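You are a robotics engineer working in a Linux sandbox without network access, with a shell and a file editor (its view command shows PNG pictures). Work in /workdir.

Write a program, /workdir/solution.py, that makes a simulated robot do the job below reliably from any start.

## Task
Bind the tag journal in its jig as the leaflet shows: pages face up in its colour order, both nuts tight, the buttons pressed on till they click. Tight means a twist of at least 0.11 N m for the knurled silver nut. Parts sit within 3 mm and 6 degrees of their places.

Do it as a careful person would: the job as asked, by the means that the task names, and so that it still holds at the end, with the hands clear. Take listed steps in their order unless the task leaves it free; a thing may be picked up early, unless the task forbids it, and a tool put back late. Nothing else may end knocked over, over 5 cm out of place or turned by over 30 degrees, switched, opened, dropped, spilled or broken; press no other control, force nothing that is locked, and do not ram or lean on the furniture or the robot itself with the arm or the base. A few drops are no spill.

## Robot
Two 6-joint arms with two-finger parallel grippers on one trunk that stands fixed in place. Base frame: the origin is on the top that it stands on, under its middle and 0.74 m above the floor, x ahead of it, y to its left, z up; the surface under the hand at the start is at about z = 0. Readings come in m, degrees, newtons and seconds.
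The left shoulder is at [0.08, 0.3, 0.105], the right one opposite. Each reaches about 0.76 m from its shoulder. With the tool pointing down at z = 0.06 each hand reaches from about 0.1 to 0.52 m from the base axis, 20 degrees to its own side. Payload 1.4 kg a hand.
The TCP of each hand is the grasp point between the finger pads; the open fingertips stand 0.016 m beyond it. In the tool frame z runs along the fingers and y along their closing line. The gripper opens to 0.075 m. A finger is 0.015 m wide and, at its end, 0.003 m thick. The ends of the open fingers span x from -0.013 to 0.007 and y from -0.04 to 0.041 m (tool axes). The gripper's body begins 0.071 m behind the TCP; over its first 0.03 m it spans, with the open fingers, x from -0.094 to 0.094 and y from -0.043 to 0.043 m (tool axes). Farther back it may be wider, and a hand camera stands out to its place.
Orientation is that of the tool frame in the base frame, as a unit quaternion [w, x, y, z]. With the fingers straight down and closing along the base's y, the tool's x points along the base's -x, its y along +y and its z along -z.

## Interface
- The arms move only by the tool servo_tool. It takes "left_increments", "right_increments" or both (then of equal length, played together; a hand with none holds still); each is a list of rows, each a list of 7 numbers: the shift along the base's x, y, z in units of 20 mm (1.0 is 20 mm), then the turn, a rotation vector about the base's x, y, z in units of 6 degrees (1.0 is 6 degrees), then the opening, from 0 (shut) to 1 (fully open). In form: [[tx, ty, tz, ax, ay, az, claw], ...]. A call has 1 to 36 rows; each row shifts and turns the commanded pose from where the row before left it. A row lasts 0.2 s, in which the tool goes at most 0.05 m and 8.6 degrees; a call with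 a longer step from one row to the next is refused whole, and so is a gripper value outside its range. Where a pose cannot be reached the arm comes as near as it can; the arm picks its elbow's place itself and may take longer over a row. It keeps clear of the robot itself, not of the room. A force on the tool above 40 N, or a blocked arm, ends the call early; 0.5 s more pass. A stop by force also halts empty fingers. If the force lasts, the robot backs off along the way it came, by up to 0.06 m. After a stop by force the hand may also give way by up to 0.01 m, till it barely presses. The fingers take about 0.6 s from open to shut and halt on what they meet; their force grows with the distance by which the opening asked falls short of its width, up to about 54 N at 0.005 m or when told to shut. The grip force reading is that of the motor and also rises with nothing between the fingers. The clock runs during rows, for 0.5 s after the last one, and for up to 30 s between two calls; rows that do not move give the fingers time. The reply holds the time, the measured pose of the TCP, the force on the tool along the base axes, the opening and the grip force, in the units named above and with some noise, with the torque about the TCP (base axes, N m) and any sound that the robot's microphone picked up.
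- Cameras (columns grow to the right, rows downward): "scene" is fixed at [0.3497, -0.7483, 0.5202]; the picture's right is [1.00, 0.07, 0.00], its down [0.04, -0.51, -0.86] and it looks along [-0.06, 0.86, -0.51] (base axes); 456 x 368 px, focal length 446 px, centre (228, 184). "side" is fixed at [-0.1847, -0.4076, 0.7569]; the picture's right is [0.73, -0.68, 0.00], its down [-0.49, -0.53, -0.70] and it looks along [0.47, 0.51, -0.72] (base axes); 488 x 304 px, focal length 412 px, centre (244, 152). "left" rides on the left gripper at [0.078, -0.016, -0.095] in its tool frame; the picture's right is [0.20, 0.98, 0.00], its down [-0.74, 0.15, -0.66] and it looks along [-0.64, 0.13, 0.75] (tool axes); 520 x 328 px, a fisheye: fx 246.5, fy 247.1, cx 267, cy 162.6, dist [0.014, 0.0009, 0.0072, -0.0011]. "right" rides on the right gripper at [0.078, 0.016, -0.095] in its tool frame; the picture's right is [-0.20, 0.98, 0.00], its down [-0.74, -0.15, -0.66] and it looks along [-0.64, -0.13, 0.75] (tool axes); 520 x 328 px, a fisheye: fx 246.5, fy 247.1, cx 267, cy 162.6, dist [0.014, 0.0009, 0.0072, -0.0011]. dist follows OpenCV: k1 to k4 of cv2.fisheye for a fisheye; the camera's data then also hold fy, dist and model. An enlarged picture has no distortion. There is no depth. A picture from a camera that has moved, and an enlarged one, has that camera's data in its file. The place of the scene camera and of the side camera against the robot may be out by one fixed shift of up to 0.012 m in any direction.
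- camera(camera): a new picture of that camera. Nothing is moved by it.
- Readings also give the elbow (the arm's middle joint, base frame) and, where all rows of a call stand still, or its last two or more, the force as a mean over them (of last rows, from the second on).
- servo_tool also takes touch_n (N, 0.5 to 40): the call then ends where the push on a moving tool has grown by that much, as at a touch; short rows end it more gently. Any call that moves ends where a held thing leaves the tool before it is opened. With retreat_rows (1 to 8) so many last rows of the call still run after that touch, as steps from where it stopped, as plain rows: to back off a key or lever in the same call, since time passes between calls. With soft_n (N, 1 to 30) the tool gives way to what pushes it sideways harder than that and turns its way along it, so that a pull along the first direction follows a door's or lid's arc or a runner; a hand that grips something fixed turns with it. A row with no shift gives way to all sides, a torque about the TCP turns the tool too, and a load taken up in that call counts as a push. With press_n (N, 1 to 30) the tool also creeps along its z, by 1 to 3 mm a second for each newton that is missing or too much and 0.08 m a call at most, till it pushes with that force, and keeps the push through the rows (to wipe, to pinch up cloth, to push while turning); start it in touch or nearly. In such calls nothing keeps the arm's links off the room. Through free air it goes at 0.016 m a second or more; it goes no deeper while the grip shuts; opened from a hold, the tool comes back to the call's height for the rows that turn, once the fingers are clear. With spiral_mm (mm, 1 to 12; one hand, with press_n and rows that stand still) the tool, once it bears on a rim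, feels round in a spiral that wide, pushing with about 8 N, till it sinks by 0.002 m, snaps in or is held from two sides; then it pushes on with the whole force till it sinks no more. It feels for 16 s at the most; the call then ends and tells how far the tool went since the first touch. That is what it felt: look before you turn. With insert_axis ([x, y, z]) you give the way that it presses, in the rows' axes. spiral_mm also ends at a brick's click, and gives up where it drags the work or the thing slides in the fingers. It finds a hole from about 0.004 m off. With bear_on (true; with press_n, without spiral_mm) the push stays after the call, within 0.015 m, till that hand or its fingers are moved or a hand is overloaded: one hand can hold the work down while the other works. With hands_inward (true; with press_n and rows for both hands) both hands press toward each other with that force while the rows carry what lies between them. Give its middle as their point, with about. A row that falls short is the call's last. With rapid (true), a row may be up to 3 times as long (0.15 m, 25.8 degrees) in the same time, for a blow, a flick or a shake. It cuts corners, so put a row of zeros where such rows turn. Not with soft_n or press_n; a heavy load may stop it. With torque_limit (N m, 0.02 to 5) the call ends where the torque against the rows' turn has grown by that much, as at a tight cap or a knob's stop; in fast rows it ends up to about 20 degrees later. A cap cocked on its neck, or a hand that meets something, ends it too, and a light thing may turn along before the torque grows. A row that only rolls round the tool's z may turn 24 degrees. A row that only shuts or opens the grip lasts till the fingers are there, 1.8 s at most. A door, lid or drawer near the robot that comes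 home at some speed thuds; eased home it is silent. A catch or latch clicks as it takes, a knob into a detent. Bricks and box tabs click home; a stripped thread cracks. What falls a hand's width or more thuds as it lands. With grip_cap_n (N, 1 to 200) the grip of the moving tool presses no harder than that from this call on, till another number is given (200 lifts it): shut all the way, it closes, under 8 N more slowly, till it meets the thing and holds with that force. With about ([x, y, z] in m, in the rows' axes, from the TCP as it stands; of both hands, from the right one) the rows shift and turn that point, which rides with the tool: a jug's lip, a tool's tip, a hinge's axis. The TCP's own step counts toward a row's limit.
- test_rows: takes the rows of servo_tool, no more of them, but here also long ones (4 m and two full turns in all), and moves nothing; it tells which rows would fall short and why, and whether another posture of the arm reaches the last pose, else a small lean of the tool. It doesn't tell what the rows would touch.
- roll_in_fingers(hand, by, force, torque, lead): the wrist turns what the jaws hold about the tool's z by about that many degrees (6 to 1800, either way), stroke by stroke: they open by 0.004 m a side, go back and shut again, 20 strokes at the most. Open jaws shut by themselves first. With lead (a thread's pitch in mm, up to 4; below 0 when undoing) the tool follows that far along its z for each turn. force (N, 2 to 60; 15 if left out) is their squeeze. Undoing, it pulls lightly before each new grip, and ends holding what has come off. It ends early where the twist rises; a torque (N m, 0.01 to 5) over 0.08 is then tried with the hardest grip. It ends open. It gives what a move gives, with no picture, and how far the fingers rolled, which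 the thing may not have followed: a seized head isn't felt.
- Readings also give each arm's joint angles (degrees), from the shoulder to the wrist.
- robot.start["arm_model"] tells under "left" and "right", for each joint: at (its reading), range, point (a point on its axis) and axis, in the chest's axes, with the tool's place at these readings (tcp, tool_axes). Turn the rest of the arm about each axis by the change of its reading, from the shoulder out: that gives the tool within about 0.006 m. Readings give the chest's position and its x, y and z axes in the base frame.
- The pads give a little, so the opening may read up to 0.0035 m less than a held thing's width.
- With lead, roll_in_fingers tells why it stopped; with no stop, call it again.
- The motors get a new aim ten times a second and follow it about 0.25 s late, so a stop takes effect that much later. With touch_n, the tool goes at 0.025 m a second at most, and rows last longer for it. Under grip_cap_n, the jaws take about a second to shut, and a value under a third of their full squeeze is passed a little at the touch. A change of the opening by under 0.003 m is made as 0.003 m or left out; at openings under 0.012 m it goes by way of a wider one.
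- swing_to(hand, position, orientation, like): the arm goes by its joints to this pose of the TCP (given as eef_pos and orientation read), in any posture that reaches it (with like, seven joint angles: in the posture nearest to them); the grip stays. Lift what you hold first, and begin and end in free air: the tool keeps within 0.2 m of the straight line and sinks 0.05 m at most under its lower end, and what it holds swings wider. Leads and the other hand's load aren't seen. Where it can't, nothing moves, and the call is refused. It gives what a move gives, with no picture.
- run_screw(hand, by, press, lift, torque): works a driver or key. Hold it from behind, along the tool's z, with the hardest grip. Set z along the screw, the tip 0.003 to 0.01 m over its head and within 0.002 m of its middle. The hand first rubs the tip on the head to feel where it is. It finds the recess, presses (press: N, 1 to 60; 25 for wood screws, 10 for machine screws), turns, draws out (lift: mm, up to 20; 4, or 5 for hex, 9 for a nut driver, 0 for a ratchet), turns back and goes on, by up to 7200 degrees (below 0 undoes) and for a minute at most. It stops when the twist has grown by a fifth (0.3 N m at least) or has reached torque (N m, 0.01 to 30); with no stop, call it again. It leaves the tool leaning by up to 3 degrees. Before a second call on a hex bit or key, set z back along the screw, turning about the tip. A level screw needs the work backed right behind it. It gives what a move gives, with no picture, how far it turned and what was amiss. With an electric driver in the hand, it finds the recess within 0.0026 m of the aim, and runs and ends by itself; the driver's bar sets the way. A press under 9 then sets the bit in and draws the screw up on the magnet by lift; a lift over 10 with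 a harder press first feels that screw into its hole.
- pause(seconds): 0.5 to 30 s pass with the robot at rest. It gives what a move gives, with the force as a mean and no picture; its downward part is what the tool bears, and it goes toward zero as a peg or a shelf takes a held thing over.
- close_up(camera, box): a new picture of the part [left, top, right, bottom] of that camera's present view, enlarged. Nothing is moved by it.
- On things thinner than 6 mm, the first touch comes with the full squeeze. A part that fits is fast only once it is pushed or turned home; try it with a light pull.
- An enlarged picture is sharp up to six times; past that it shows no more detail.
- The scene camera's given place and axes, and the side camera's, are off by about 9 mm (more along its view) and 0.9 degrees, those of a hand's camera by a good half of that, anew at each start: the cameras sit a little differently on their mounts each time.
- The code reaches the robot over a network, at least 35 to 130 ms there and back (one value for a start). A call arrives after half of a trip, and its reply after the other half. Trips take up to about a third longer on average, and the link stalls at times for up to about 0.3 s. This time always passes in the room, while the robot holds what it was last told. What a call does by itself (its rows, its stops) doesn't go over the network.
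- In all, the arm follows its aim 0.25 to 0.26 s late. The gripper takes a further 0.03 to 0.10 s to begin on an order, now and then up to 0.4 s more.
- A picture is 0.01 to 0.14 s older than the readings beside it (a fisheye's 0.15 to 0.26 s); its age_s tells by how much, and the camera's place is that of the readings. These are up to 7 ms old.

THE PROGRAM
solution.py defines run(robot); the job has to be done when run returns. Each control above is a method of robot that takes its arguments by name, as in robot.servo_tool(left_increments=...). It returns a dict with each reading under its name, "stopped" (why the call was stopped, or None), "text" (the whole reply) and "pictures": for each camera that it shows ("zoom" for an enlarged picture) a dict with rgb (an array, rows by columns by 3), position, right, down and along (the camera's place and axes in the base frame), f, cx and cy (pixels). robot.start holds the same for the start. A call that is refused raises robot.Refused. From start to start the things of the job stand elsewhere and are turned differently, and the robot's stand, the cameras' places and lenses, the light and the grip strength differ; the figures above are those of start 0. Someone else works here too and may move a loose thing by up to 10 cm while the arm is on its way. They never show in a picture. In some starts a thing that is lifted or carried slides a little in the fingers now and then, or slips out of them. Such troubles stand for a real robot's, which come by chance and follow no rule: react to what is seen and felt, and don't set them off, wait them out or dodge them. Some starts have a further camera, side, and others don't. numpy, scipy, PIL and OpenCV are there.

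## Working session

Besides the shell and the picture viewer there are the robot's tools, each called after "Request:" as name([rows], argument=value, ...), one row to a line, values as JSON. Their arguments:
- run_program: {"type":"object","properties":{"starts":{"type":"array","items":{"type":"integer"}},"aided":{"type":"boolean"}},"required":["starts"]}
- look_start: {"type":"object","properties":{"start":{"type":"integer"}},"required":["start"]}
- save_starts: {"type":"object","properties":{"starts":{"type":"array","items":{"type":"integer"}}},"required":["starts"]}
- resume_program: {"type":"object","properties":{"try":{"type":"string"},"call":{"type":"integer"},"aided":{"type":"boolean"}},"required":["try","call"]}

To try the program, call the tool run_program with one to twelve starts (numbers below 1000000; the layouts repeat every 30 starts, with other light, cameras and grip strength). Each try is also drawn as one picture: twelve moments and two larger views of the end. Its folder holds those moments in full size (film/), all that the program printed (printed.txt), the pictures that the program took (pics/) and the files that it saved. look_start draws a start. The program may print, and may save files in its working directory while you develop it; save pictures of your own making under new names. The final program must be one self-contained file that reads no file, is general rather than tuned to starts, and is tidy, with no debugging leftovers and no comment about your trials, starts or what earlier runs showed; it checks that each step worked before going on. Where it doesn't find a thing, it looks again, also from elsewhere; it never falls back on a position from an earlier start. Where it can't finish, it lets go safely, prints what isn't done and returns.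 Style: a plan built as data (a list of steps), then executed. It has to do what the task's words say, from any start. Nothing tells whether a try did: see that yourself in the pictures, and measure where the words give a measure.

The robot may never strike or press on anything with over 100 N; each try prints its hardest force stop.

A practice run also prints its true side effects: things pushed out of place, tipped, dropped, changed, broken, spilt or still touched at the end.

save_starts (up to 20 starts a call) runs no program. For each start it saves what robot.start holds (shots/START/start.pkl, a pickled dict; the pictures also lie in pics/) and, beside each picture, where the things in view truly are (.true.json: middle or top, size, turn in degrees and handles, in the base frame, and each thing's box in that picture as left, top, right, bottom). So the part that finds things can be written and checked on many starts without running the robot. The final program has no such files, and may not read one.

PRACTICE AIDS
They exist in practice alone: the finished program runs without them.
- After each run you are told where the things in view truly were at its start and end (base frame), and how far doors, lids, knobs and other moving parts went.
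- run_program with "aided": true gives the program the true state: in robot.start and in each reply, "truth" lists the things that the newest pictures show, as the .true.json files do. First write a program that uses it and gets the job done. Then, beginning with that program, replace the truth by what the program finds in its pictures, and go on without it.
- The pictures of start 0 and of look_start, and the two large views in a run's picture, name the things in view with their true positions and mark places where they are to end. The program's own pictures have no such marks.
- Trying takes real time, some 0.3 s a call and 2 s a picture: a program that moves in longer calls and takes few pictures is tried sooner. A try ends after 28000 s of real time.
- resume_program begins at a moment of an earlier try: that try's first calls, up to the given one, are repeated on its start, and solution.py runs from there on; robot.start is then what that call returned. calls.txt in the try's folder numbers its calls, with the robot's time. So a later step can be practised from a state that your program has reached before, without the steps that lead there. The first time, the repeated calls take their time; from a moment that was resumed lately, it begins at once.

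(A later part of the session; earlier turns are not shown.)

```bash
cd /workdir && cat src/exp7.py src/exp8.py src/exp9.py src/exp10.py src/dev_hooks.py src/dev_rec.py lib.py state.py show.py crop.py
```

```text
def truth(name='nut'):
    r = DEV['rec'].log[-1][2]
    say('TRUTH', [(t['centre'], t['yaw'], t['tilt']) + tuple((k, v) for k, v in t.items() if k not in ('name','centre','yaw','tilt','size','foot_top_z','box')) for t in r.get('truth', []) if name in t['name']])
def body(robot):
    b = restore(); bench = b.bench; jig = bench.jig; arm = bench.arms[0]
    for t in bench.things: say('THING', t.name, t.pose[:3, 3] / MM, t.pose[:3, 2] * 57, t.levelled, t.fitted)
    nut = max((t for t in bench.things if t.name == 'nut'), key=lambda t: t.pose[1, 3])
    post = jig.pose @ pose((0, 18 * MM, 0))
    base = yaw_of(pose(rotation=hand_down(0)))
    H = [h for h in range(-90, 360, 5) if arm.slack(pose(post[:3, 3] + EZ * 0.075, hand_down(h * DEG))) > 5 * DEG]
    say('H', H)
    bench.make_way_for(arm)
    arm.open(34 * MM)
    def grasp(): return pose(nut.middle + EZ * 12.5 * MM, hand_down(90 * DEG))
    arm.travel(raised(grasp(), 55 * MM)); bench.look(arm); bench.check(arm, nut); truth()
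    arm.glide(raised(grasp(), 20 * MM)); bench.check(arm, nut)
    arm.close_in(grasp()); bench.check(arm, nut)
    arm.close_in(grasp())
    arm.grip(30)
    bench.hand_over(nut, arm); bench.unsettle(nut, 1 * MM, 2 * DEG)
    arm.glide(raised(arm.tool, 28 * MM)); bench.check(arm, nut); truth()
    def goal(height, heading):
        R = hand_down(heading * DEG)
        return pose(post[:3, 3] + EZ * (height + 5.5) * MM - R @ apply(nut.local, nut.shape.middle), R)
    def rel(tag):
        say('REL', tag, apply(inverse(post), nut.middle) / MM - EZ * 5.5, nut.pose[:3, 2] * 57, 'local', apply(nut.local, nut.shape.middle) / MM); truth()
    arm.travel(goal(68, 225)); b._sight_posts(arm); rel('high')
    for h in (60, 55, 52.5):
        arm.close_in(goal(h, 225), CREEP); b._sight_posts(arm); rel(h)
    snapshot(b, 'nut above')
def run(robot): dev_run(robot, body)

def body(robot):
    b = restore(); bench = b.bench; jig = bench.jig; arm = bench.arms[0]; nut = arm.held
    post = jig.pose @ pose((0, 18 * MM, 0))
    mid = apply(nut.local, nut.shape.middle)
    def goal(height, heading):
        R = hand_down(heading * DEG)
        return pose(apply(post, EZ * (height + 5.5) * MM) - R @ mid, R)
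    def rel(tag):
        bench.zoom(arm, nut.corners, margin=40)
        say('REL', tag, apply(inverse(post), nut.middle) / MM - EZ * 5.5, 'head', round(yaw_of(arm.tool) / DEG)); truth()
    def stroke(z0, z1, h0, h1, per=7, **k):
        n = int(abs(h1 - h0) / per) + 1
        path = [arm.geometry.reading_for(goal(z, h)) for z, h in zip(np.linspace(z0, z1, n + 1), np.linspace(h0, h1, n + 1))]
        return arm._servo(path[1:] + path[-1:] * 2, **k)
    head = lambda: (yaw_of(arm.tool) / DEG + 20) % 360 - 20
    for i in range(3):
        arm.grip(200)
        for h in range(225, 25, -25):
            stroke(41.5, 41.5, h, h - 25, per=4)
            M = [robot.pause(seconds=0.5) for _ in range(3)]
            say('M', [m['left_moment'] for m in M], [l for m in M for l in m['text'].split('\n') if not l.startswith(('left', 'right', 'chest', 'time'))])
            rel(h - 25)
        arm.open(24 * MM); rel('open')
        stroke(41.5, 41.5, head(), 225); snapshot(b, f'stroke {i}')
def run(robot): dev_run(robot, body)

def body(robot):
    b = restore(); bench = b.bench; jig = bench.jig; arm = bench.arms[1]; th = arm.held
    cover = next(t for t in bench.things if t.name == 'red cover')
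    jig.shape = jig_shape(32)
    H = 140
    shape = Shape(0).rod(0, 0, 2, 0, 4.8, sure=False).edged(ring_edges(0, 0, 0, 2, sure=False)).edged(ring_edges(0, 0, 4.8, 2)).edged(ring_edges(0, 0, 6, 1))
    st = Thing('stud', shape, jig.pose @ pose((STUD_X[th.name] * MM, 0, 36.8 * MM)))
    st.fitted = True
    bench.belief.renew(st, spread(np.array([1.5, 1.5, 0.3]) * MM, 0.3 * DEG))
    def goal(height, back=1.8):
        R = hand_down(-H * DEG)
        return pose(st.pose[:3, 3] + EZ * (height + 5) * MM - R @ (apply(th.local, th.shape.middle) + EX * back * MM), R)
    def rel(tag):
        p = bench.zoom(arm, np.vstack([th.corners, st.corners]))
        bench.belief.renew(th, spread(0.3 * MM, 0.5 * DEG), kept=1.0)
        bench.observe(arm, p, th); bench.observe(arm, p, st, share=0.5)
        say('REL', tag, (th.middle - st.pose[:3, 3]) / MM - EZ * 5, th.pose[:3, 2] * 57, 'local', apply(th.local, th.shape.middle) / MM); truth('teal b')
    arm.glide(goal(14, 12)); rel('back')
    arm.close_in(goal(10, 10)); rel('back')
    arm.close_in(goal(10)); rel(10)
    arm.close_in(goal(8), CREEP / 2); rel(8)
    T0 = goal(0)
    for k in range(14):
        err = between(arm.tool, T0); err[2] = -2 * MM
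        path = line(arm.aim, nudged(arm.aim, err * (.7, .7, 1, .5, .5, .5)), CREEP / 2)
        arm._servo(path + path[-1:] * 2); say('ERR', mmdeg(between(T0, arm.tool))); bench.zoom(arm, th.corners); truth('teal b')
        say({k: v for k, v in arm.reply.items() if not k.startswith(('left', 'right', 'chest', 'text', 'truth', 'pictures', 'time'))})
        if arm.reading('mean force')[2] > 30 or arm.reply['stopped']: break
def run(robot): dev_run(robot, body)

def body(robot):
    b = restore(); bench = b.bench; jig = bench.jig; arm = bench.arms[1]; th = arm.held
    cover = next(t for t in bench.things if t.name == 'red cover')
    jig.shape = jig_shape(32)
    H = 140
    stud = lambda: cover.pose @ pose((STUD_X[th.name] * MM, 0, 4 * MM))
    def goal(height):
        R = hand_down(-H * DEG)
        return pose(stud()[:3, 3] + EZ * (height + 5) * MM - R @ apply(th.local, th.shape.middle), R)
    def rel(tag):
        p = bench.zoom(arm, np.vstack([th.corners, cover.corners]))
        bench.belief.renew(th, spread(0.3 * MM, 0.5 * DEG), kept=1.0)
        bench.observe(arm, p, th); bench.observe(arm, p, cover, share=0.1)
        say('REL', tag, apply(inverse(stud()), th.middle) / MM - EZ * 5, th.pose[:3, 2] * 57, 'local', apply(th.local, th.shape.middle) / MM); truth('button')
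    arm.glide(shifted(goal(12), hand_down(-H * DEG)[:, 0] * -14 * MM))
    bench.zoom(arm, apply(stud(), [[0, 0, 3 * MM]]))
    bench.zoom(arm, apply(stud(), [[-37 * MM, 0, 3 * MM]]))
    arm.glide(goal(50))
    p = np.array([0.27, -0.62, 0.40]); z = unit(np.array([0.3497, -0.7483, 0.5202]) - p); y = unit(np.cross(z, EZ)); x = np.cross(y, z)
    q = np.roll(Rotation.from_matrix(np.column_stack([-x, -y, z])).as_quat(), 1)
    robot.swing_to(hand='right', position=p.tolist(), orientation=q.tolist())
    pc = Picture(robot.camera(camera='scene')['pictures']['scene'])
    c = pc.project(apply(inverse(pc.read), p + z * 0.018)).clip(70, pc.size - 70)
    robot.close_up(camera='scene', box=np.r_[c - 70, c + 70].astype(int).tolist())
def run(robot): dev_run(robot, body)

# dev only: tracing by wrapping
import traceback, builtins
np.set_printoptions(suppress=True, linewidth=200, precision=1, floatmode='fixed')
DEV = dict(rec=None, fits=[], lines=[], last=None, sur=0)
def say(*a):
    DEV['lines'].append(f"[{len(DEV['rec'].log)-1}] " + ' '.join(map(str, a)))
def print(*a):
    builtins.print(*a); say('PRINT', *a)
def mmdeg(s): return np.asarray(s) / np.repeat([MM, DEG], 3)
def wrap(cls, name, after=None, before=None):
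    if not hasattr(cls, name): return
    f = getattr(cls, name)
    def g(self, *a, **k):
        pre = before(self, *a, **k) if before else None
        try: r = f(self, *a, **k)
        except Trouble as e:
            say('TROUBLE in', name, e); raise
        if after: after(self, r, pre, *a, **k)
        return r
    setattr(cls, name, g)
def _fit(v, s, pre, shape, start, cov):
    DEV['last'] = s
    if s is not None and (v.picture.dist is None or s.quality > .7):
        sm, _ = v._visible(shape, s.pose)
        DEV['rec'].note(px=v.project(apply(s.pose, sm[:, :3])).astype(np.float16), sure=sm[:, 7] > 0, q=s.quality)
wrap(View, 'fit', _fit)
def _sur(b, r, pre, slopes, res, noise):
    if len(res) == 6: DEV['sur'] = r
wrap(Belief, 'surprise', _sur)
def _obs(b, r, pre, arm, picture, thing, **k):
    s = DEV['last']
    if r is not None or picture.dist is None:
        say('   obs' if picture.dist is None else '     wide', arm.side[0], thing.name, r, *((f'q{s.quality:.2f} sh{s.share:.2f} chi{DEV["sur"]:.0f}', mmdeg(between(pre, s.pose)), 'at', thing.local[:3, 3] / MM, 'L' * thing.levelled) if s else ()))
wrap(Bench, 'observe', _obs, lambda b, arm, picture, thing, **k: thing.pose)
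def _id(b, r, pre, arm, guesses, cov, *a, **k):
    say('  identify', b.things[-1].name if r else None, guesses[0][1][:3, 3] / MM, [round(float(n['q']), 2) for n in DEV['rec'].log[-1][2].get('notes', [])][:4])
wrap(Bench, '_identify', _id)
def _servo(a, r, pre, path, **k):
    extra = [l for l in a.reply['text'].split('\n') if not l.startswith(('left_', 'right_', 'chest', 'time_s', 'left joints allow', 'right joints allow', 'truth'))]
    say('   servo', a.side[0], len(path), k or '', 'tool', a.tool[:3, 3] / MM, 'lag', between(a.aim, a.geometry.read)[:3] / MM, 'F', np.array(a.reply.get(a.side + '_mean force', a.reading('force'))), 'Mz', a.reading('moment')[2], 'op', round(a.reading('opening') / MM, 1), a.reading('finger_force'), *extra)
wrap(Arm, '_servo', _servo)
def dev_run(robot, body):
    rec = DEV['rec'] = Recorder(robot, jpeg=True); t0 = time.process_time()
    try: body(rec)
    except Exception: print(traceback.format_exc()[-700:])
    finally:
        say('cpu', round(time.process_time() - t0)); rec.dump(); open('trace.txt', 'w').write('\n'.join(DEV['lines']) + '\n')
import sys, types, io, base64, zlib
def _module():
    sys.modules.setdefault(__name__, types.ModuleType(__name__)).__dict__.update(globals())
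class _Pk(pickle.Pickler):
    def persistent_id(self, o): return 'robot' if isinstance(o, Recorder) else None
class _Un(pickle.Unpickler):
    def persistent_load(self, p): return DEV['rec']
    def find_class(self, m, n): return globals()[n] if isinstance(globals().get(n), type) and globals()[n].__module__ == __name__ else super().find_class(m, n)
def snapshot(b, tag=''):
    _module(); f = io.BytesIO()
    for arm in b.bench.arms: arm.reply = {k: v for k, v in arm.reply.items() if k != 'pictures'}; arm.lens.rgb = None
    _Pk(f).dump(b); n = len(DEV['rec'].log) - 1 + DEV.get('base', 0)
    DEV.setdefault('states', {})[n] = (tag, zlib.compress(f.getvalue())); pickle.dump(DEV['states'], open('states.pkl', 'wb'))
    say('STATE', n, tag)
def restore():
    DEV['base'] = STATE_CALL
    b = _Un(io.BytesIO(zlib.decompress(base64.b64decode(STATE)))).load()
    for t in b.bench.things:
        if t.name != 'jig': t.shape = t.kind.shape
    return b
def truth(name='nut'):
    r = DEV['rec'].log[-1][2]
    say('TRUTH', [(t['centre'], t['yaw'], t['tilt']) + tuple((k, v) for k, v in t.items() if k not in ('name','centre','yaw','tilt','size','foot_top_z','box')) for t in r.get('truth', []) if name in t['name']])

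import pickle, time
class Recorder:
    def __init__(self, robot, jpeg=False):
        self._r = robot; self.start = robot.start; self.Refused = robot.Refused
        self.jpeg = jpeg
        self.log = [('start', {}, self._pack(robot.start))]
    def _pack(self, r):
        out = {k: v for k, v in r.items() if k != 'pictures'}
        out['pictures'] = {}
        for k, p in r.get('pictures', {}).items():
            q = {a: b for a, b in p.items() if a != 'rgb'}
            im = np.ascontiguousarray(np.asarray(p['rgb'])[..., ::-1])
            q['png'] = (cv2.imencode('.jpg', im, [cv2.IMWRITE_JPEG_QUALITY, 96, cv2.IMWRITE_JPEG_SAMPLING_FACTOR, cv2.IMWRITE_JPEG_SAMPLING_FACTOR_444]) if self.jpeg else cv2.imencode('.png', im))[1].tobytes()
            out['pictures'][k] = q
        return out
    def __getattr__(self, name):
        f = getattr(self._r, name)
        def call(**kw):
            try:
                r = f(**kw)
            except self.Refused as e:
                self.log.append((name, kw, {'refused': str(e), 'pictures': {}}))
                raise
            self.log.append((name, kw, self._pack(r)))
            return r
        return call
    def note(self, **kw):
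        self.log[-1][2].setdefault('notes', []).append(kw)
    def dump(self):
        pickle.dump(self.log, open('log.pkl', 'wb'))
# offline access to the solution's parts
import glob
from dev import *
from tools_truth import things as true_things
for f in sorted(glob.glob('/workdir/src/[a-h]_*.py')): exec(compile(open(f).read(), f, 'exec'))
def start_of(s): return pickle.load(open(f'/workdir/shots/{s}/start.pkl','rb'))
def chains(s):
    st=start_of(s); return {k:Chain(st['arm_model'][k],np.array(st['chest position'])) for k in('left','right')}
import io, zlib
class _Un(pickle.Unpickler):
    def persistent_load(self, p): return None
    def find_class(self, m, n): return globals()[n] if n in ('Binder','Bench','Arm','Thing','Shape','Belief','Geometry','Chain','Picture','Hands') else super().find_class(m, n)
def state(run, call=None):
    d = run if os.path.isdir(str(run)) else glob.glob(f'/workdir/runs/{int(run):03d}_*')[0]
    S = pickle.load(open(d + '/states.pkl', 'rb')); return _Un(io.BytesIO(zlib.decompress(S[call or max(S)][1]))).load()
def view_of(b, entry):
    arm = b.bench.arms[entry[1]['camera'] == 'right']; p = Picture(pic(entry))
    arm.geometry.follow(p.read @ inverse(arm.geometry.drawn_mount)); return View(p, arm.geometry.camera, [])
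def ortho(v, x0, x1, y0, y1, z, k=2):
    X, Y = np.meshgrid(np.arange(x0, x1, 1 / k), np.arange(y1, y0, -1 / k)); im = sampled(v.picture.rgb, v.project(np.dstack([X, Y, X * 0 + z]) * MM)).copy()
    for x in range(x0, x1, 20):
        for y in range(y1, y0, -20): cv2.circle(im, (int((x - x0) * k), int((y1 - y) * k)), 1, (0, 0, 255), -1)
    return im
#!/usr/bin/env python
# state.py RUNDIR [call]: lists the snapshots, or writes src/state.py
import sys,pickle,base64
S=pickle.load(open(sys.argv[1]+'/states.pkl','rb'))
if len(sys.argv)<3: print({k:v[0] for k,v in S.items()})
else: open('src/state.py','w').write(f"\nSTATE_CALL = {sys.argv[2]}\nSTATE = {base64.b64encode(S[int(sys.argv[2])][1])!r}\n")
#!/usr/bin/env python
# show.py RUN idx... [-c cols] [-s scale] [-raw]: pictures of a recorded run with the fits drawn on
from dev import *
a=sys.argv[1:]; opt=lambda k,d:(float(a[a.index(k)+1]) if k in a else d)
run=a[0] if os.path.isdir(a[0]) else (glob.glob(f"runs/{int(a[0].split(':')[0]):03d}_start{a[0].split(':')[1]}") if ':' in a[0] else glob.glob(f'runs/{int(a[0]):03d}_*'))[0]
L=load(run); k=opt('-s',1); ims=[]
for t in a[1:]:
    if t.startswith('-'): break
    lo,hi=(map(int,t.split('..')) if '..' in t else (int(t),int(t)))
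    for i in range(lo,min(hi+1,len(L))):
        if not L[i][2]['pictures']: continue
        im=cv2.resize(pic(L[i])['rgb'],None,fx=k,fy=k,interpolation=cv2.INTER_CUBIC if k>1 else cv2.INTER_AREA); N=[n for n in L[i][2].get('notes',[]) if 'px' in n]
        if '-best' in a and N: N=[max(N,key=lambda n:n['q'])]
        if '-raw' not in a:
            for n in N:
                for (x,y),s in zip((n['px'].astype(float)+.5)*k-.5,n['sure']): cv2.circle(im,(int(x*8),int(y*8)),7,((0,255,0) if n['q']>.7 else (255,0,0)) if s else (0,120,255),-1,cv2.LINE_AA,3)
        ims.append(label(im,f"{i} "+' '.join(f"{n['q']:.2f}" for n in N[:6])))
sheet(ims,int(min(opt('-c',3),len(ims))))
#!/usr/bin/env python
# crop.py RUN idx...: enlarged crops round the best fit, raw and with the fit
from dev import *
a=sys.argv[1:]; ims=[]; raw=[]; L=None
for t in a:
    if ':' in t: L=load(f"runs/{int(t.split(':')[0]):03d}_start{t.split(':')[1]}"); continue
    i,*j=t.split('/'); e=L[int(i)]; N=[n for n in e[2].get('notes',[]) if 'px' in n]; n=N[int(j[0])] if j else max(N,key=lambda n:n['q']); px=n['px'].astype(float)
    c=(px.min(0)+px.max(0))/2; k=340/(np.ptp(px,axis=0).max()*1.3); M=np.array([[k,0,170-k*c[0]],[0,k,170-k*c[1]]])
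    im=cv2.warpAffine(pic(e)['rgb'],M,(340,340),flags=cv2.INTER_CUBIC)
    for (x,y),s in zip((px-c)*k+170,n['sure']): cv2.circle(im,(int(x*8),int(y*8)),9,(0,255,0) if s else (255,0,255),-1,cv2.LINE_AA,3)
    ims.append(label(im,f"{t} {n['q']:.2f}"))
sheet(ims,min(5,len(ims)))
```

View /workdir/start0/pics/000_side.png

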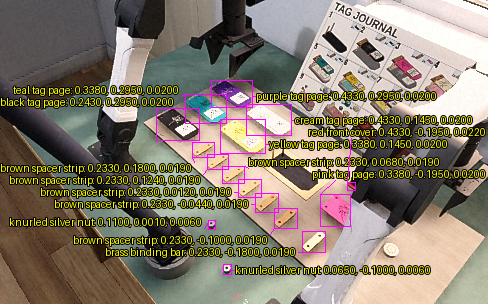

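```bash
cd /workdir && ls && ls runs | tr '\n' ' ' && cat dev.py tools_truth.py && grep -n "PLATE" runs/012_start0/trace.txt | cut -c1-150
```

```text
build.sh
colours.pkl
crop.py
dev.py
fingers.pkl
lib.py
off1.py
off10.py
off11.py
off12.py
off13.py
off2.py
off20.py
off21.py
off3.py
off4.py
off5.py
off6.py
off7.py
off8.py
off9.py
pics
runs
shots
show.py
solution.py
src
start0
state.py
tools_truth.py
views.pkl
002_start1 004_start1 005_start0 006_start0 006_start2 006_start3 007_start16 008_start0 008_start1 008_start16 008_start17 008_start2 008_start21 008_start28 008_start3 008_start4 008_start5 008_start7 008_start9 009_start0 010_start0 011_start0 012_start0 013_start0 014_start0 015_start0 016_start0 017_start0 018_start0 019_start0 020_start0 021_start0 022_start0 import pickle, glob, sys, os, cv2, numpy as np
np.set_printoptions(suppress=True, linewidth=170, precision=2)
def load(run):
    d = run if os.path.isdir(str(run)) else glob.glob(f'/workdir/runs/{int(run):03d}_*')[0]
    return pickle.load(open(d + '/log.pkl', 'rb'))
def pic(entry, key=None):
    ps = entry[2]['pictures']; p = dict(ps[key] if key else list(ps.values())[0])
    p['rgb'] = cv2.imdecode(np.frombuffer(p['png'], np.uint8), 1)[..., ::-1].copy()
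    return p
def sheet(ims, cols, name='m', scale=1.0):
    ims = [cv2.resize(np.ascontiguousarray(i), None, fx=scale, fy=scale, interpolation=cv2.INTER_CUBIC if scale > 1 else cv2.INTER_AREA) for i in ims]
    h = max(i.shape[0] for i in ims); w = max(i.shape[1] for i in ims)
    ims = [cv2.copyMakeBorder(i, 0, h - i.shape[0], 0, w - i.shape[1], cv2.BORDER_CONSTANT) for i in ims]
    while len(ims) % cols: ims.append(ims[0] * 0)
    cv2.imwrite(f'/workdir/pics/{name}.png', np.vstack([np.hstack(ims[i:i + cols]) for i in range(0, len(ims), cols)])[..., ::-1])
def label(im, text):
    im = np.ascontiguousarray(im)
    cv2.putText(im, text, (4, 16), 0, 0.5, (0, 0, 0), 3); cv2.putText(im, text, (4, 16), 0, 0.5, (255, 255, 0), 1)
    return im
import json,glob,sys
def things(s):
    out=[]
    for f in glob.glob(f'shots/{s}/pics/*.true.json'):
        for t in json.load(open(f))['things']:
            if not any(o['name']==t['name'] and o.get('centre')==t.get('centre') for o in out): out.append(t)
    return out
if __name__=='__main__':
    names={}
    for s in range(30):
        T=things(s)
        for t in T: names.setdefault(t['name'],t)
        line=f'{s}: '
        for n in ['black tag page','red front cover','pink tag page','knurled silver nut']:
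            for t in T:
                if t['name']==n: line+=f"{n.split()[0]} {t['centre']} {t['yaw']:.0f}; "
        print(line)
    for n,t in names.items(): print(t)
125:[78] PLATE black page left [-1.0  0.0 14.0] [  0.0   0.0 -57.0]
178:[106] PLATE spacer left [-1.0  0.0 14.0] [  0.0   0.0 -57.0]
232:[133] PLATE pink page right [-0.1  0.0 14.3] [  5.0  -0.0 -56.8]
285:[161] PLATE spacer left [-1.0  0.0 14.0] [  0.0   0.0 -57.0]
340:[190] PLATE cream page left [-1.0  0.0 14.0] [  0.0   0.0 -57.0]
391:[217] PLATE spacer left [-1.0  0.0 14.0] [  0.0   0.0 -57.0]
446:[245] PLATE teal page left [-1.0  0.0 14.0] [  0.0   0.0 -57.0]
497:[273] PLATE spacer left [-1.0  0.0 14.0] [  0.0   0.0 -57.0]
550:[300] PLATE yellow page left [-1.0  0.0 14.0] [  0.0   0.0 -57.0]
599:[327] PLATE spacer left [-1.0  0.0 14.0] [  0.0   0.0 -57.0]
652:[355] PLATE purple page left [-1.0  0.0 14.0] [  0.0   0.0 -57.0]
701:[382] PLATE spacer left [-1.0  0.0 14.0] [  0.0   0.0 -57.0]
753:[410] PLATE red cover right [-0.1  0.0 14.3] [  5.0  -0.0 -56.8]
806:[439] PLATE brass bar right [-0.1  0.0 14.3] [  5.0  -0.0 -56.8]
```

```bash
cd /workdir && sed -n 652,752p runs/012_start0/trace.txt | cut -c1-190 | grep -v wide
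```

```text
[355] PLATE purple page left [-1.0  0.0 14.0] [  0.0   0.0 -57.0]
[356]    servo l 3  tool [350.7  30.6  81.2] lag [ 1.2 -2.0  0.2] F [ 0.7 -0.5  0.1] Mz -0.02 op 74.4 0.1
[357]    servo l 24  tool [432.3 346.8  85.7] lag [ 0.3 -1.1  0.0] F [ 3.1 -0.2  1.1] Mz 0.03 op 74.4 0.0
[359]    obs l purple page True q0.93 sh1.00 chi2 [ 0.0  0.4  0.8 -0.1 -0.0  0.0] at [432.1 348.5  17.0] L
[360]    servo l 8  tool [433.5 346.1  46.9] lag [ 1.3 -1.5  1.8] F [-0.7 -0.3  2.1] Mz -0.03 op 74.4 0.2
[361]    obs l purple page True q0.93 sh1.00 chi1 [-0.4 -0.1 -0.0 -0.0  0.1 -0.1] at [432.1 348.4  17.0] L
[362]    servo l 12  tool [431.2 346.9  30.5] lag [ 0.2 -2.3  1.3] F [ 0.2 -0.6  1.2] Mz 0.04 op 74.4 0.1
[363]    obs l purple page True q0.89 sh1.00 chi7 [-0.2  0.9 -0.2 -0.0  0.0  0.1] at [432.0 348.7  17.0] L
[364]    servo l 3  tool [431.4 346.8  30.0] lag [-0.2 -3.2 -0.1] F [-3.7 -0.3 -0.5] Mz 0.05 op 74.4 0.1
[364] before grip [-0.5 -0.9 -1.0  0.1 -0.0  0.1]
[365]    servo l 5 {'grip_cap_n': 25} tool [432.7 346.6  29.9] lag [ 1.1 -3.4 -0.2] F [ 0.3 -0.4  1.8] Mz -0.03 op 55.4 25.7
[366]    servo l 6  tool [433.0 343.7  55.3] lag [ 0.3 -3.0 -2.6] F [ 0.9  1.5 -2.6] Mz -0.04 op 55.4 26.4
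[367]    obs l purple page True q0.81 sh0.93 chi0 [-0.4 -0.1 -0.1 -0.1  0.3  0.5] at [ 2.0 -1.3 13.0] 
[368]    servo l 28  tool [349.4   0.9  88.4] lag [ 0.5 -1.6  0.9] F [ 1.6 -1.4  1.8] Mz 0.01 op 55.4 26.5
[369]    obs l purple page True q0.88 sh0.33 chi0 [ 0.0 -0.1 -0.1 -0.0 -0.1 -0.0] at [ 2.0 -1.2 13.0] 
[369]    obs l jig True q0.73 sh0.76 chi3 [ 0.3  0.6 -0.0  0.2  0.1  0.1] at [347.2  34.1  12.6] L
[369] REL back [-31.9  -0.2  63.0  -0.1  -0.0  -0.2]
[370]    servo l 6  tool [348.1  29.8  84.5] lag [-0.6 -2.5 -1.0] F [ 3.4 -4.7  0.7] Mz 0.03 op 55.4 26.7
[370] REL pre [-2.2  0.6 58.9  0.2 -0.4  0.1]
[371]    obs l purple page True q0.92 sh0.36 chi0 [ 0.0 -0.0 -0.1 -0.0 -0.1  0.0] at [ 2.0 -1.2 13.1] 
[371]    obs l jig True q0.83 sh0.51 chi5 [ 0.7  0.1  0.4 -0.1  0.1  0.1] at [347.2  34.1  12.6] L
[371] REL over [-1.9  0.8 58.4  0.1 -0.4  0.1]
[372]    servo l 6  tool [349.0  30.8  82.6] lag [ 0.0 -3.5 -0.3] F [ 2.0 -4.2  0.8] Mz 0.06 op 55.4 26.4
[372] REL pre [-1.3 -0.4 56.9 -0.0 -0.2  0.1]
[373]    obs l purple page True q0.92 sh0.37 chi0 [ 0.0 -0.1 -0.1 -0.0 -0.0  0.0] at [ 1.9 -1.2 13.1] 
[373]    obs l jig True q0.79 sh0.47 chi2 [-0.1 -0.0  0.2 -0.0  0.1  0.1] at [347.2  34.1  12.6] L
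[373] REL 6 [-1.5 -0.2 56.8  0.0 -0.3  0.1]
[374]    servo l 7  tool [349.4  33.9  78.6] lag [ 0.5 -1.9 -0.6] F [ 3.8 -5.3  0.6] Mz 0.04 op 55.4 26.6
[374] REL pre [ 1.7 -0.7 52.8  0.1 -0.2 -0.1]
[375]    obs l purple page True q0.94 sh0.40 chi0 [ 0.0 -0.0 -0.0 -0.0 -0.0 -0.0] at [ 1.9 -1.2 13.2] 
[375]    obs l jig True q0.88 sh0.34 chi0 [ 0.1  0.1  0.2 -0.0 -0.0 -0.0] at [347.2  34.1  12.6] L
[375] REL 3 [ 1.8 -0.7 52.5  0.1 -0.2 -0.2]
[376]    servo l 12  tool [348.4  32.4  70.0] lag [ 0.1 -1.8 -1.6] F [ 3.0 -3.6  1.1] Mz -0.01 op 55.4 26.6
[376] REL pre [ 0.1  0.1 44.2 -0.4  0.4 -0.3]
[377]    obs l purple page True q1.00 sh0.31 chi1 [ 0.0 -0.1 -0.2 -0.3  0.1 -0.0] at [ 1.8 -1.2 13.2] 
[377]    obs l jig True q0.77 sh0.41 chi12 [-0.9 -0.8  0.2 -0.1  0.1 -0.1] at [347.2  34.1  12.6] L
[377] REL -5 [ 0.7 -0.6 44.6 -0.4  0.5 -0.2]
[378]    servo l 6  tool [348.6  31.6  59.6] lag [ 0.3 -2.3  1.8] F [-0.2  0.4  1.8] Mz -0.06 op 55.4 26.5
[378] REL low [-0.8 -0.2 33.8 -0.3  0.6 -0.1]
[379]    obs l purple page True q1.00 sh0.50 chi0 [ 0.1 -0.1 -0.0 -0.1  0.1 -0.1] at [ 1.8 -1.2 13.2] 
[379]    obs l jig True q0.73 sh0.52 chi8 [-0.6 -0.5 -0.3 -0.1  0.2 -0.1] at [347.2  34.1  12.6] L
[379] REL low [-0.5 -0.8 33.7 -0.4  0.6 -0.1]
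[380]    servo l 3  tool [349.6  31.6  59.2] lag [ 0.9 -2.5  1.2] F [-0.8  1.0  0.2] Mz 0.01 op 66.4 0.1
[381]    servo l 6  tool [350.8  29.3  84.4] lag [ 1.4 -2.2  0.2] F [-3.3  4.2 -1.1] Mz 0.02 op 66.4 0.0
[382]    obs l purple page True q0.92 sh0.89 chi1 [ 0.8  0.0 -0.4 -0.3 -0.2 -0.1] at [348.0  34.2  39.8] 
[382] CHECK True
[382] REL end [ 0.0 -0.7 27.2 -0.1  0.3 -0.1]
[382] STATE 382 ['purple page']
[382] PLATE spacer left [-1.0  0.0 14.0] [  0.0   0.0 -57.0]
[383]    servo l 3  tool [350.4  29.5  84.0] lag [ 1.0 -2.0 -0.2] F [ 1.2 -0.3 -0.0] Mz 0.01 op 74.4 0.1
[384]    servo l 16  tool [ 233.0 -103.8   86.2] lag [ 1.2 -3.2  0.2] F [-2.8  6.9 -2.3] Mz 0.02 op 74.4 0.1
[385]    servo l 9  tool [232.4 -99.7  86.6] lag [0.2 0.6 0.6] F [-3.9  8.6 -3.7] Mz 0.02 op 74.4 0.0
[387]    obs l spacer True q1.00 sh1.00 chi2 [ 0.1  0.1  0.3 -0.2  0.0  0.1] at [232.3 -99.6  17.0] L
[388]    servo l 8  tool [ 231.4 -100.5   45.0] lag [-1.1  0.1  0.1] F [-0.3 -1.7  1.8] Mz -0.04 op 74.4 0.0
[389]    obs l spacer True q1.00 sh1.00 chi1 [-0.1  0.3  0.1 -0.1  0.0 -0.0] at [232.3 -99.6  17.0] L
[390]    servo l 11  tool [ 232.6 -100.7   31.2] lag [-0.8  0.7  0.5] F [ 1.4 -4.3  2.0] Mz 0.01 op 74.4 0.0
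[391]    obs l spacer True q1.00 sh1.00 chi7 [ 0.7  0.5 -0.4 -0.1  0.1  0.1] at [232.4 -99.5  16.9] L
[392]    servo l 2  tool [ 232.3 -100.6   29.0] lag [-0.7 -0.1 -1.3] F [ 1.6 -3.2  0.0] Mz 0.01 op 74.4 0.0
[392] before grip [-0.2 -0.1 -1.9  0.5  0.1  0.1]
[393]    servo l 5 {'grip_cap_n': 25} tool [ 232.8 -101.7   31.3] lag [-0.2 -1.2  1.0] F [-0.3  0.5 -0.2] Mz -0.02 op 55.5 21.2
[394]    servo l 6  tool [ 232.9 -102.0   59.2] lag [-0.1 -0.5 -0.1] F [-2.7  5.2 -1.7] Mz -0.03 op 55.5 21.3
[395]    obs l spacer True q0.98 sh0.91 chi19 [-0.8 -3.1  3.2 -1.1  0.1  0.2] at [-0.9 -1.1 11.2] 
[396]    servo l 18  tool [347.6   5.6  85.3] lag [-1.2  0.6 -0.6] F [ 3.2 -3.6  1.9] Mz 0.02 op 55.5 21.5
[397]    obs l spacer True q0.95 sh0.91 chi0 [-0.0  0.1  0.3  0.0  0.0 -0.0] at [-0.8 -1.1 11.0] 
[397]    obs l jig True q0.81 sh0.80 chi7 [ 0.5  0.1  0.1 -0.0  0.2  0.0] at [347.2  34.0  12.7] L
[397] REL back [-29.3   1.5  61.5   0.2  -0.4   0.4]
[398]    servo l 6  tool [347.7  34.5  82.0] lag [-1.1 -0.3 -1.7] F [ 5.0 -5.4  1.3] Mz 0.01 op 55.5 21.6
[398] REL pre [-0.1  0.9 58.2  0.4 -0.5  0.4]
[399]    obs l spacer True q0.97 sh0.91 chi0 [-0.0  0.1  0.1 -0.0  0.1 -0.1] at [-0.8 -1.1 11.1] 
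[399]    obs l jig True q0.82 sh0.57 chi5 [ 0.5  0.3  0.6 -0.1  0.0  0.1] at [347.2  34.0  12.7] L
[399] REL over [-0.4  1.5 58.3  0.5 -0.5  0.3]
[400]    servo l 5  tool [348.9  34.1  80.4] lag [-0.9 -0.9 -0.7] F [ 4.4 -5.8  1.5] Mz -0.01 op 55.5 21.3
[400] REL pre [-0.5 -0.3 56.7  0.1  0.0  0.3]
[401]    obs l spacer True q0.97 sh0.91 chi0 [-0.0  0.0  0.1 -0.0 -0.0 -0.0] at [-0.8 -1.1 11.0] 
[401]    obs l jig True q0.88 sh0.56 chi6 [ 0.1  0.4  0.1 -0.0  0.2  0.1] at [347.2  34.0  12.7] L
[401] REL 6 [-0.6 -0.3 56.5 -0.1  0.0  0.1]
[402]    servo l 6  tool [348.0  35.3  76.3] lag [-1.5 -0.1 -1.5] F [ 5.6 -4.8  1.6] Mz 0.0 op 55.5 21.8
[402] REL pre [ 0.7  0.5 52.6 -0.1  0.0  0.1]
[403]    obs l spacer True q0.93 sh0.91 chi0 [-0.0  0.1  0.1  0.1  0.0 -0.0] at [-0.7 -1.2 11.0] 
[403]    obs l jig True q0.86 sh0.50 chi4 [-0.2 -0.4  0.4 -0.0 -0.0 -0.0] at [347.1  34.0  12.7] L
[403] REL 3 [ 0.7  0.4 52.9 -0.0 -0.1  0.2]
[404]    servo l 12  tool [348.9  34.1  71.1] lag [-1.2 -0.9  1.3] F [ 0.3 -0.3  2.6] Mz 0.0 op 55.5 21.4
[404] REL pre [-0.5 -0.3 47.4 -0.2  0.1 -0.1]
[405]    obs l spacer True q0.97 sh0.91 chi0 [-0.0  0.1  0.2  0.2  0.1 -0.1] at [-0.7 -1.2 10.9] 
[405]    obs l jig True q0.92 sh0.47 chi3 [-0.3 -0.2 -0.4  0.0  0.0 -0.1] at [347.2  34.0  12.7] L
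[405] REL -5 [-0.2 -0.7 47.6 -0.1 -0.1 -0.1]
[406]    servo l 6  tool [348.2  35.1  57.0] lag [-1.3 -0.2  1.1] F [ 2.0 -1.9  1.1] Mz 0.04 op 55.5 21.1
[406] REL low [ 0.6  0.3 33.4  0.0 -0.2 -0.2]
[407]    obs l spacer True q0.99 sh0.63 chi0 [-0.1  0.1  0.2 -0.0  0.1 -0.0] at [-0.6 -1.2 10.9] 
[407]    obs l jig True q0.76 sh0.68 chi8 [-0.4 -0.6 -0.5  0.0  0.1 -0.2] at [347.2  34.0  12.7] L
[407] REL low [ 0.8  0.1 33.6 -0.1 -0.1 -0.0]
[408]    servo l 3  tool [348.7  35.9  56.8] lag [-1.2  0.3  0.5] F [ 3.6 -4.5  0.8] Mz 0.05 op 65.6 0.0
[409]    servo l 6  tool [347.9  35.3  81.9] lag [-0.8 -0.5  0.1] F [-4.2  4.0 -1.4] Mz -0.06 op 65.6 0.1
[410]    obs l spacer True q0.97 sh0.73 chi2 [ 0.9  1.0  0.4 -0.8  0.1  0.1] at [348.1  34.9  43.0] 
[410] CHECK True
[410] REL end [ 0.9 -0.8 30.3  0.1  0.6  0.1]
[410] STATE 410 ['spacer']
```

```bash
cd /workdir && ./show.py 12 359 361 363 367 369 371 373 375 377 379 382 -s 0.6 -c 4 && python tools_truth.py | tail -14 | cut -c1-330
```

```text
28: black [0.243, 0.095, 0.02] -90; red [0.433, -0.395, 0.022] -90; pink [0.338, -0.395, 0.02] -90; knurled [0.282, -0.544, 0.015] 95; knurled [0.287, -0.302, 0.015] -14; 
29: black [0.243, 0.295, 0.02] -90; red [0.433, -0.195, 0.022] -90; pink [0.338, -0.195, 0.02] -90; knurled [0.272, -0.143, 0.015] 46; knurled [0.108, -0.116, 0.006] 53; 
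{'name': 'black tag page', 'centre': [0.243, 0.295, 0.02], 'size': [0.125, 0.056, 0.006], 'yaw': -90.0, 'tilt': 0, 'foot_top_z': [0.017, 0.023], 'box': [156, 108, 199, 140]}
{'name': 'brown spacer strip', 'centre': [0.233, 0.18, 0.019], 'size': [0.016, 0.056, 0.003], 'yaw': -90.0, 'tilt': 0, 'foot_top_z': [0.017, 0.02], 'box': [192, 142, 214, 157]}
{'name': 'pink tag page', 'centre': [0.338, -0.195, 0.02], 'size': [0.125, 0.056, 0.006], 'yaw': -90.0, 'tilt': 0, 'foot_top_z': [0.017, 0.023], 'box': [320, 194, 350, 226]}
{'name': 'cream tag page', 'centre': [0.433, 0.145, 0.02], 'size': [0.125, 0.056, 0.006], 'yaw': -90.0, 'tilt': 0, 'foot_top_z': [0.017, 0.023], 'box': [246, 104, 291, 135]}
{'name': 'teal tag page', 'centre': [0.338, 0.295, 0.02], 'size': [0.125, 0.056, 0.006], 'yaw': -90.0, 'tilt': 0, 'foot_top_z': [0.017, 0.023], 'box': [185, 94, 226, 123]}
{'name': 'yellow tag page', 'centre': [0.338, 0.145, 0.02], 'size': [0.125, 0.056, 0.006], 'yaw': -90.0, 'tilt': 0, 'foot_top_z': [0.017, 0.023], 'box': [220, 119, 265, 153]}
{'name': 'purple tag page', 'centre': [0.433, 0.295, 0.02], 'size': [0.125, 0.056, 0.006], 'yaw': -90.0, 'tilt': 0, 'foot_top_z': [0.017, 0.023], 'box': [211, 80, 252, 107]}
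{'name': 'red front cover', 'centre': [0.433, -0.195, 0.022], 'size': [0.125, 0.056, 0.01], 'yaw': -90.0, 'tilt': 0, 'foot_top_z': [0.017, 0.027], 'box': [347, 182, 355, 190]}
{'name': 'brass binding bar', 'centre': [0.233, -0.18, 0.019], 'size': [0.016, 0.056, 0.004], 'yaw': -90.0, 'tilt': 0, 'foot_top_z': [0.017, 0.021], 'box': [302, 231, 325, 252]}
{'name': 'knurled silver nut', 'centre': [0.11, 0.001, 0.006], 'size': [0.016, 0.016, 0.011], 'yaw': 85.0, 'tilt': 0, 'foot_top_z': [0.0, 0.011], 'box': [208, 220, 215, 229]}
{'name': 'large cream button', 'centre': [0.361, -0.492, 0.014], 'size': [0.03, 0.03, 0.01], 'yaw': 96.0, 'tilt': 0, 'foot_top_z': [0.009, 0.019]}
{'name': 'small teal button', 'centre': [0.399, -0.587, 0.014], 'size': [0.018, 0.018, 0.01], 'yaw': 70.0, 'tilt': 0, 'foot_top_z': [0.009, 0.019]}
```

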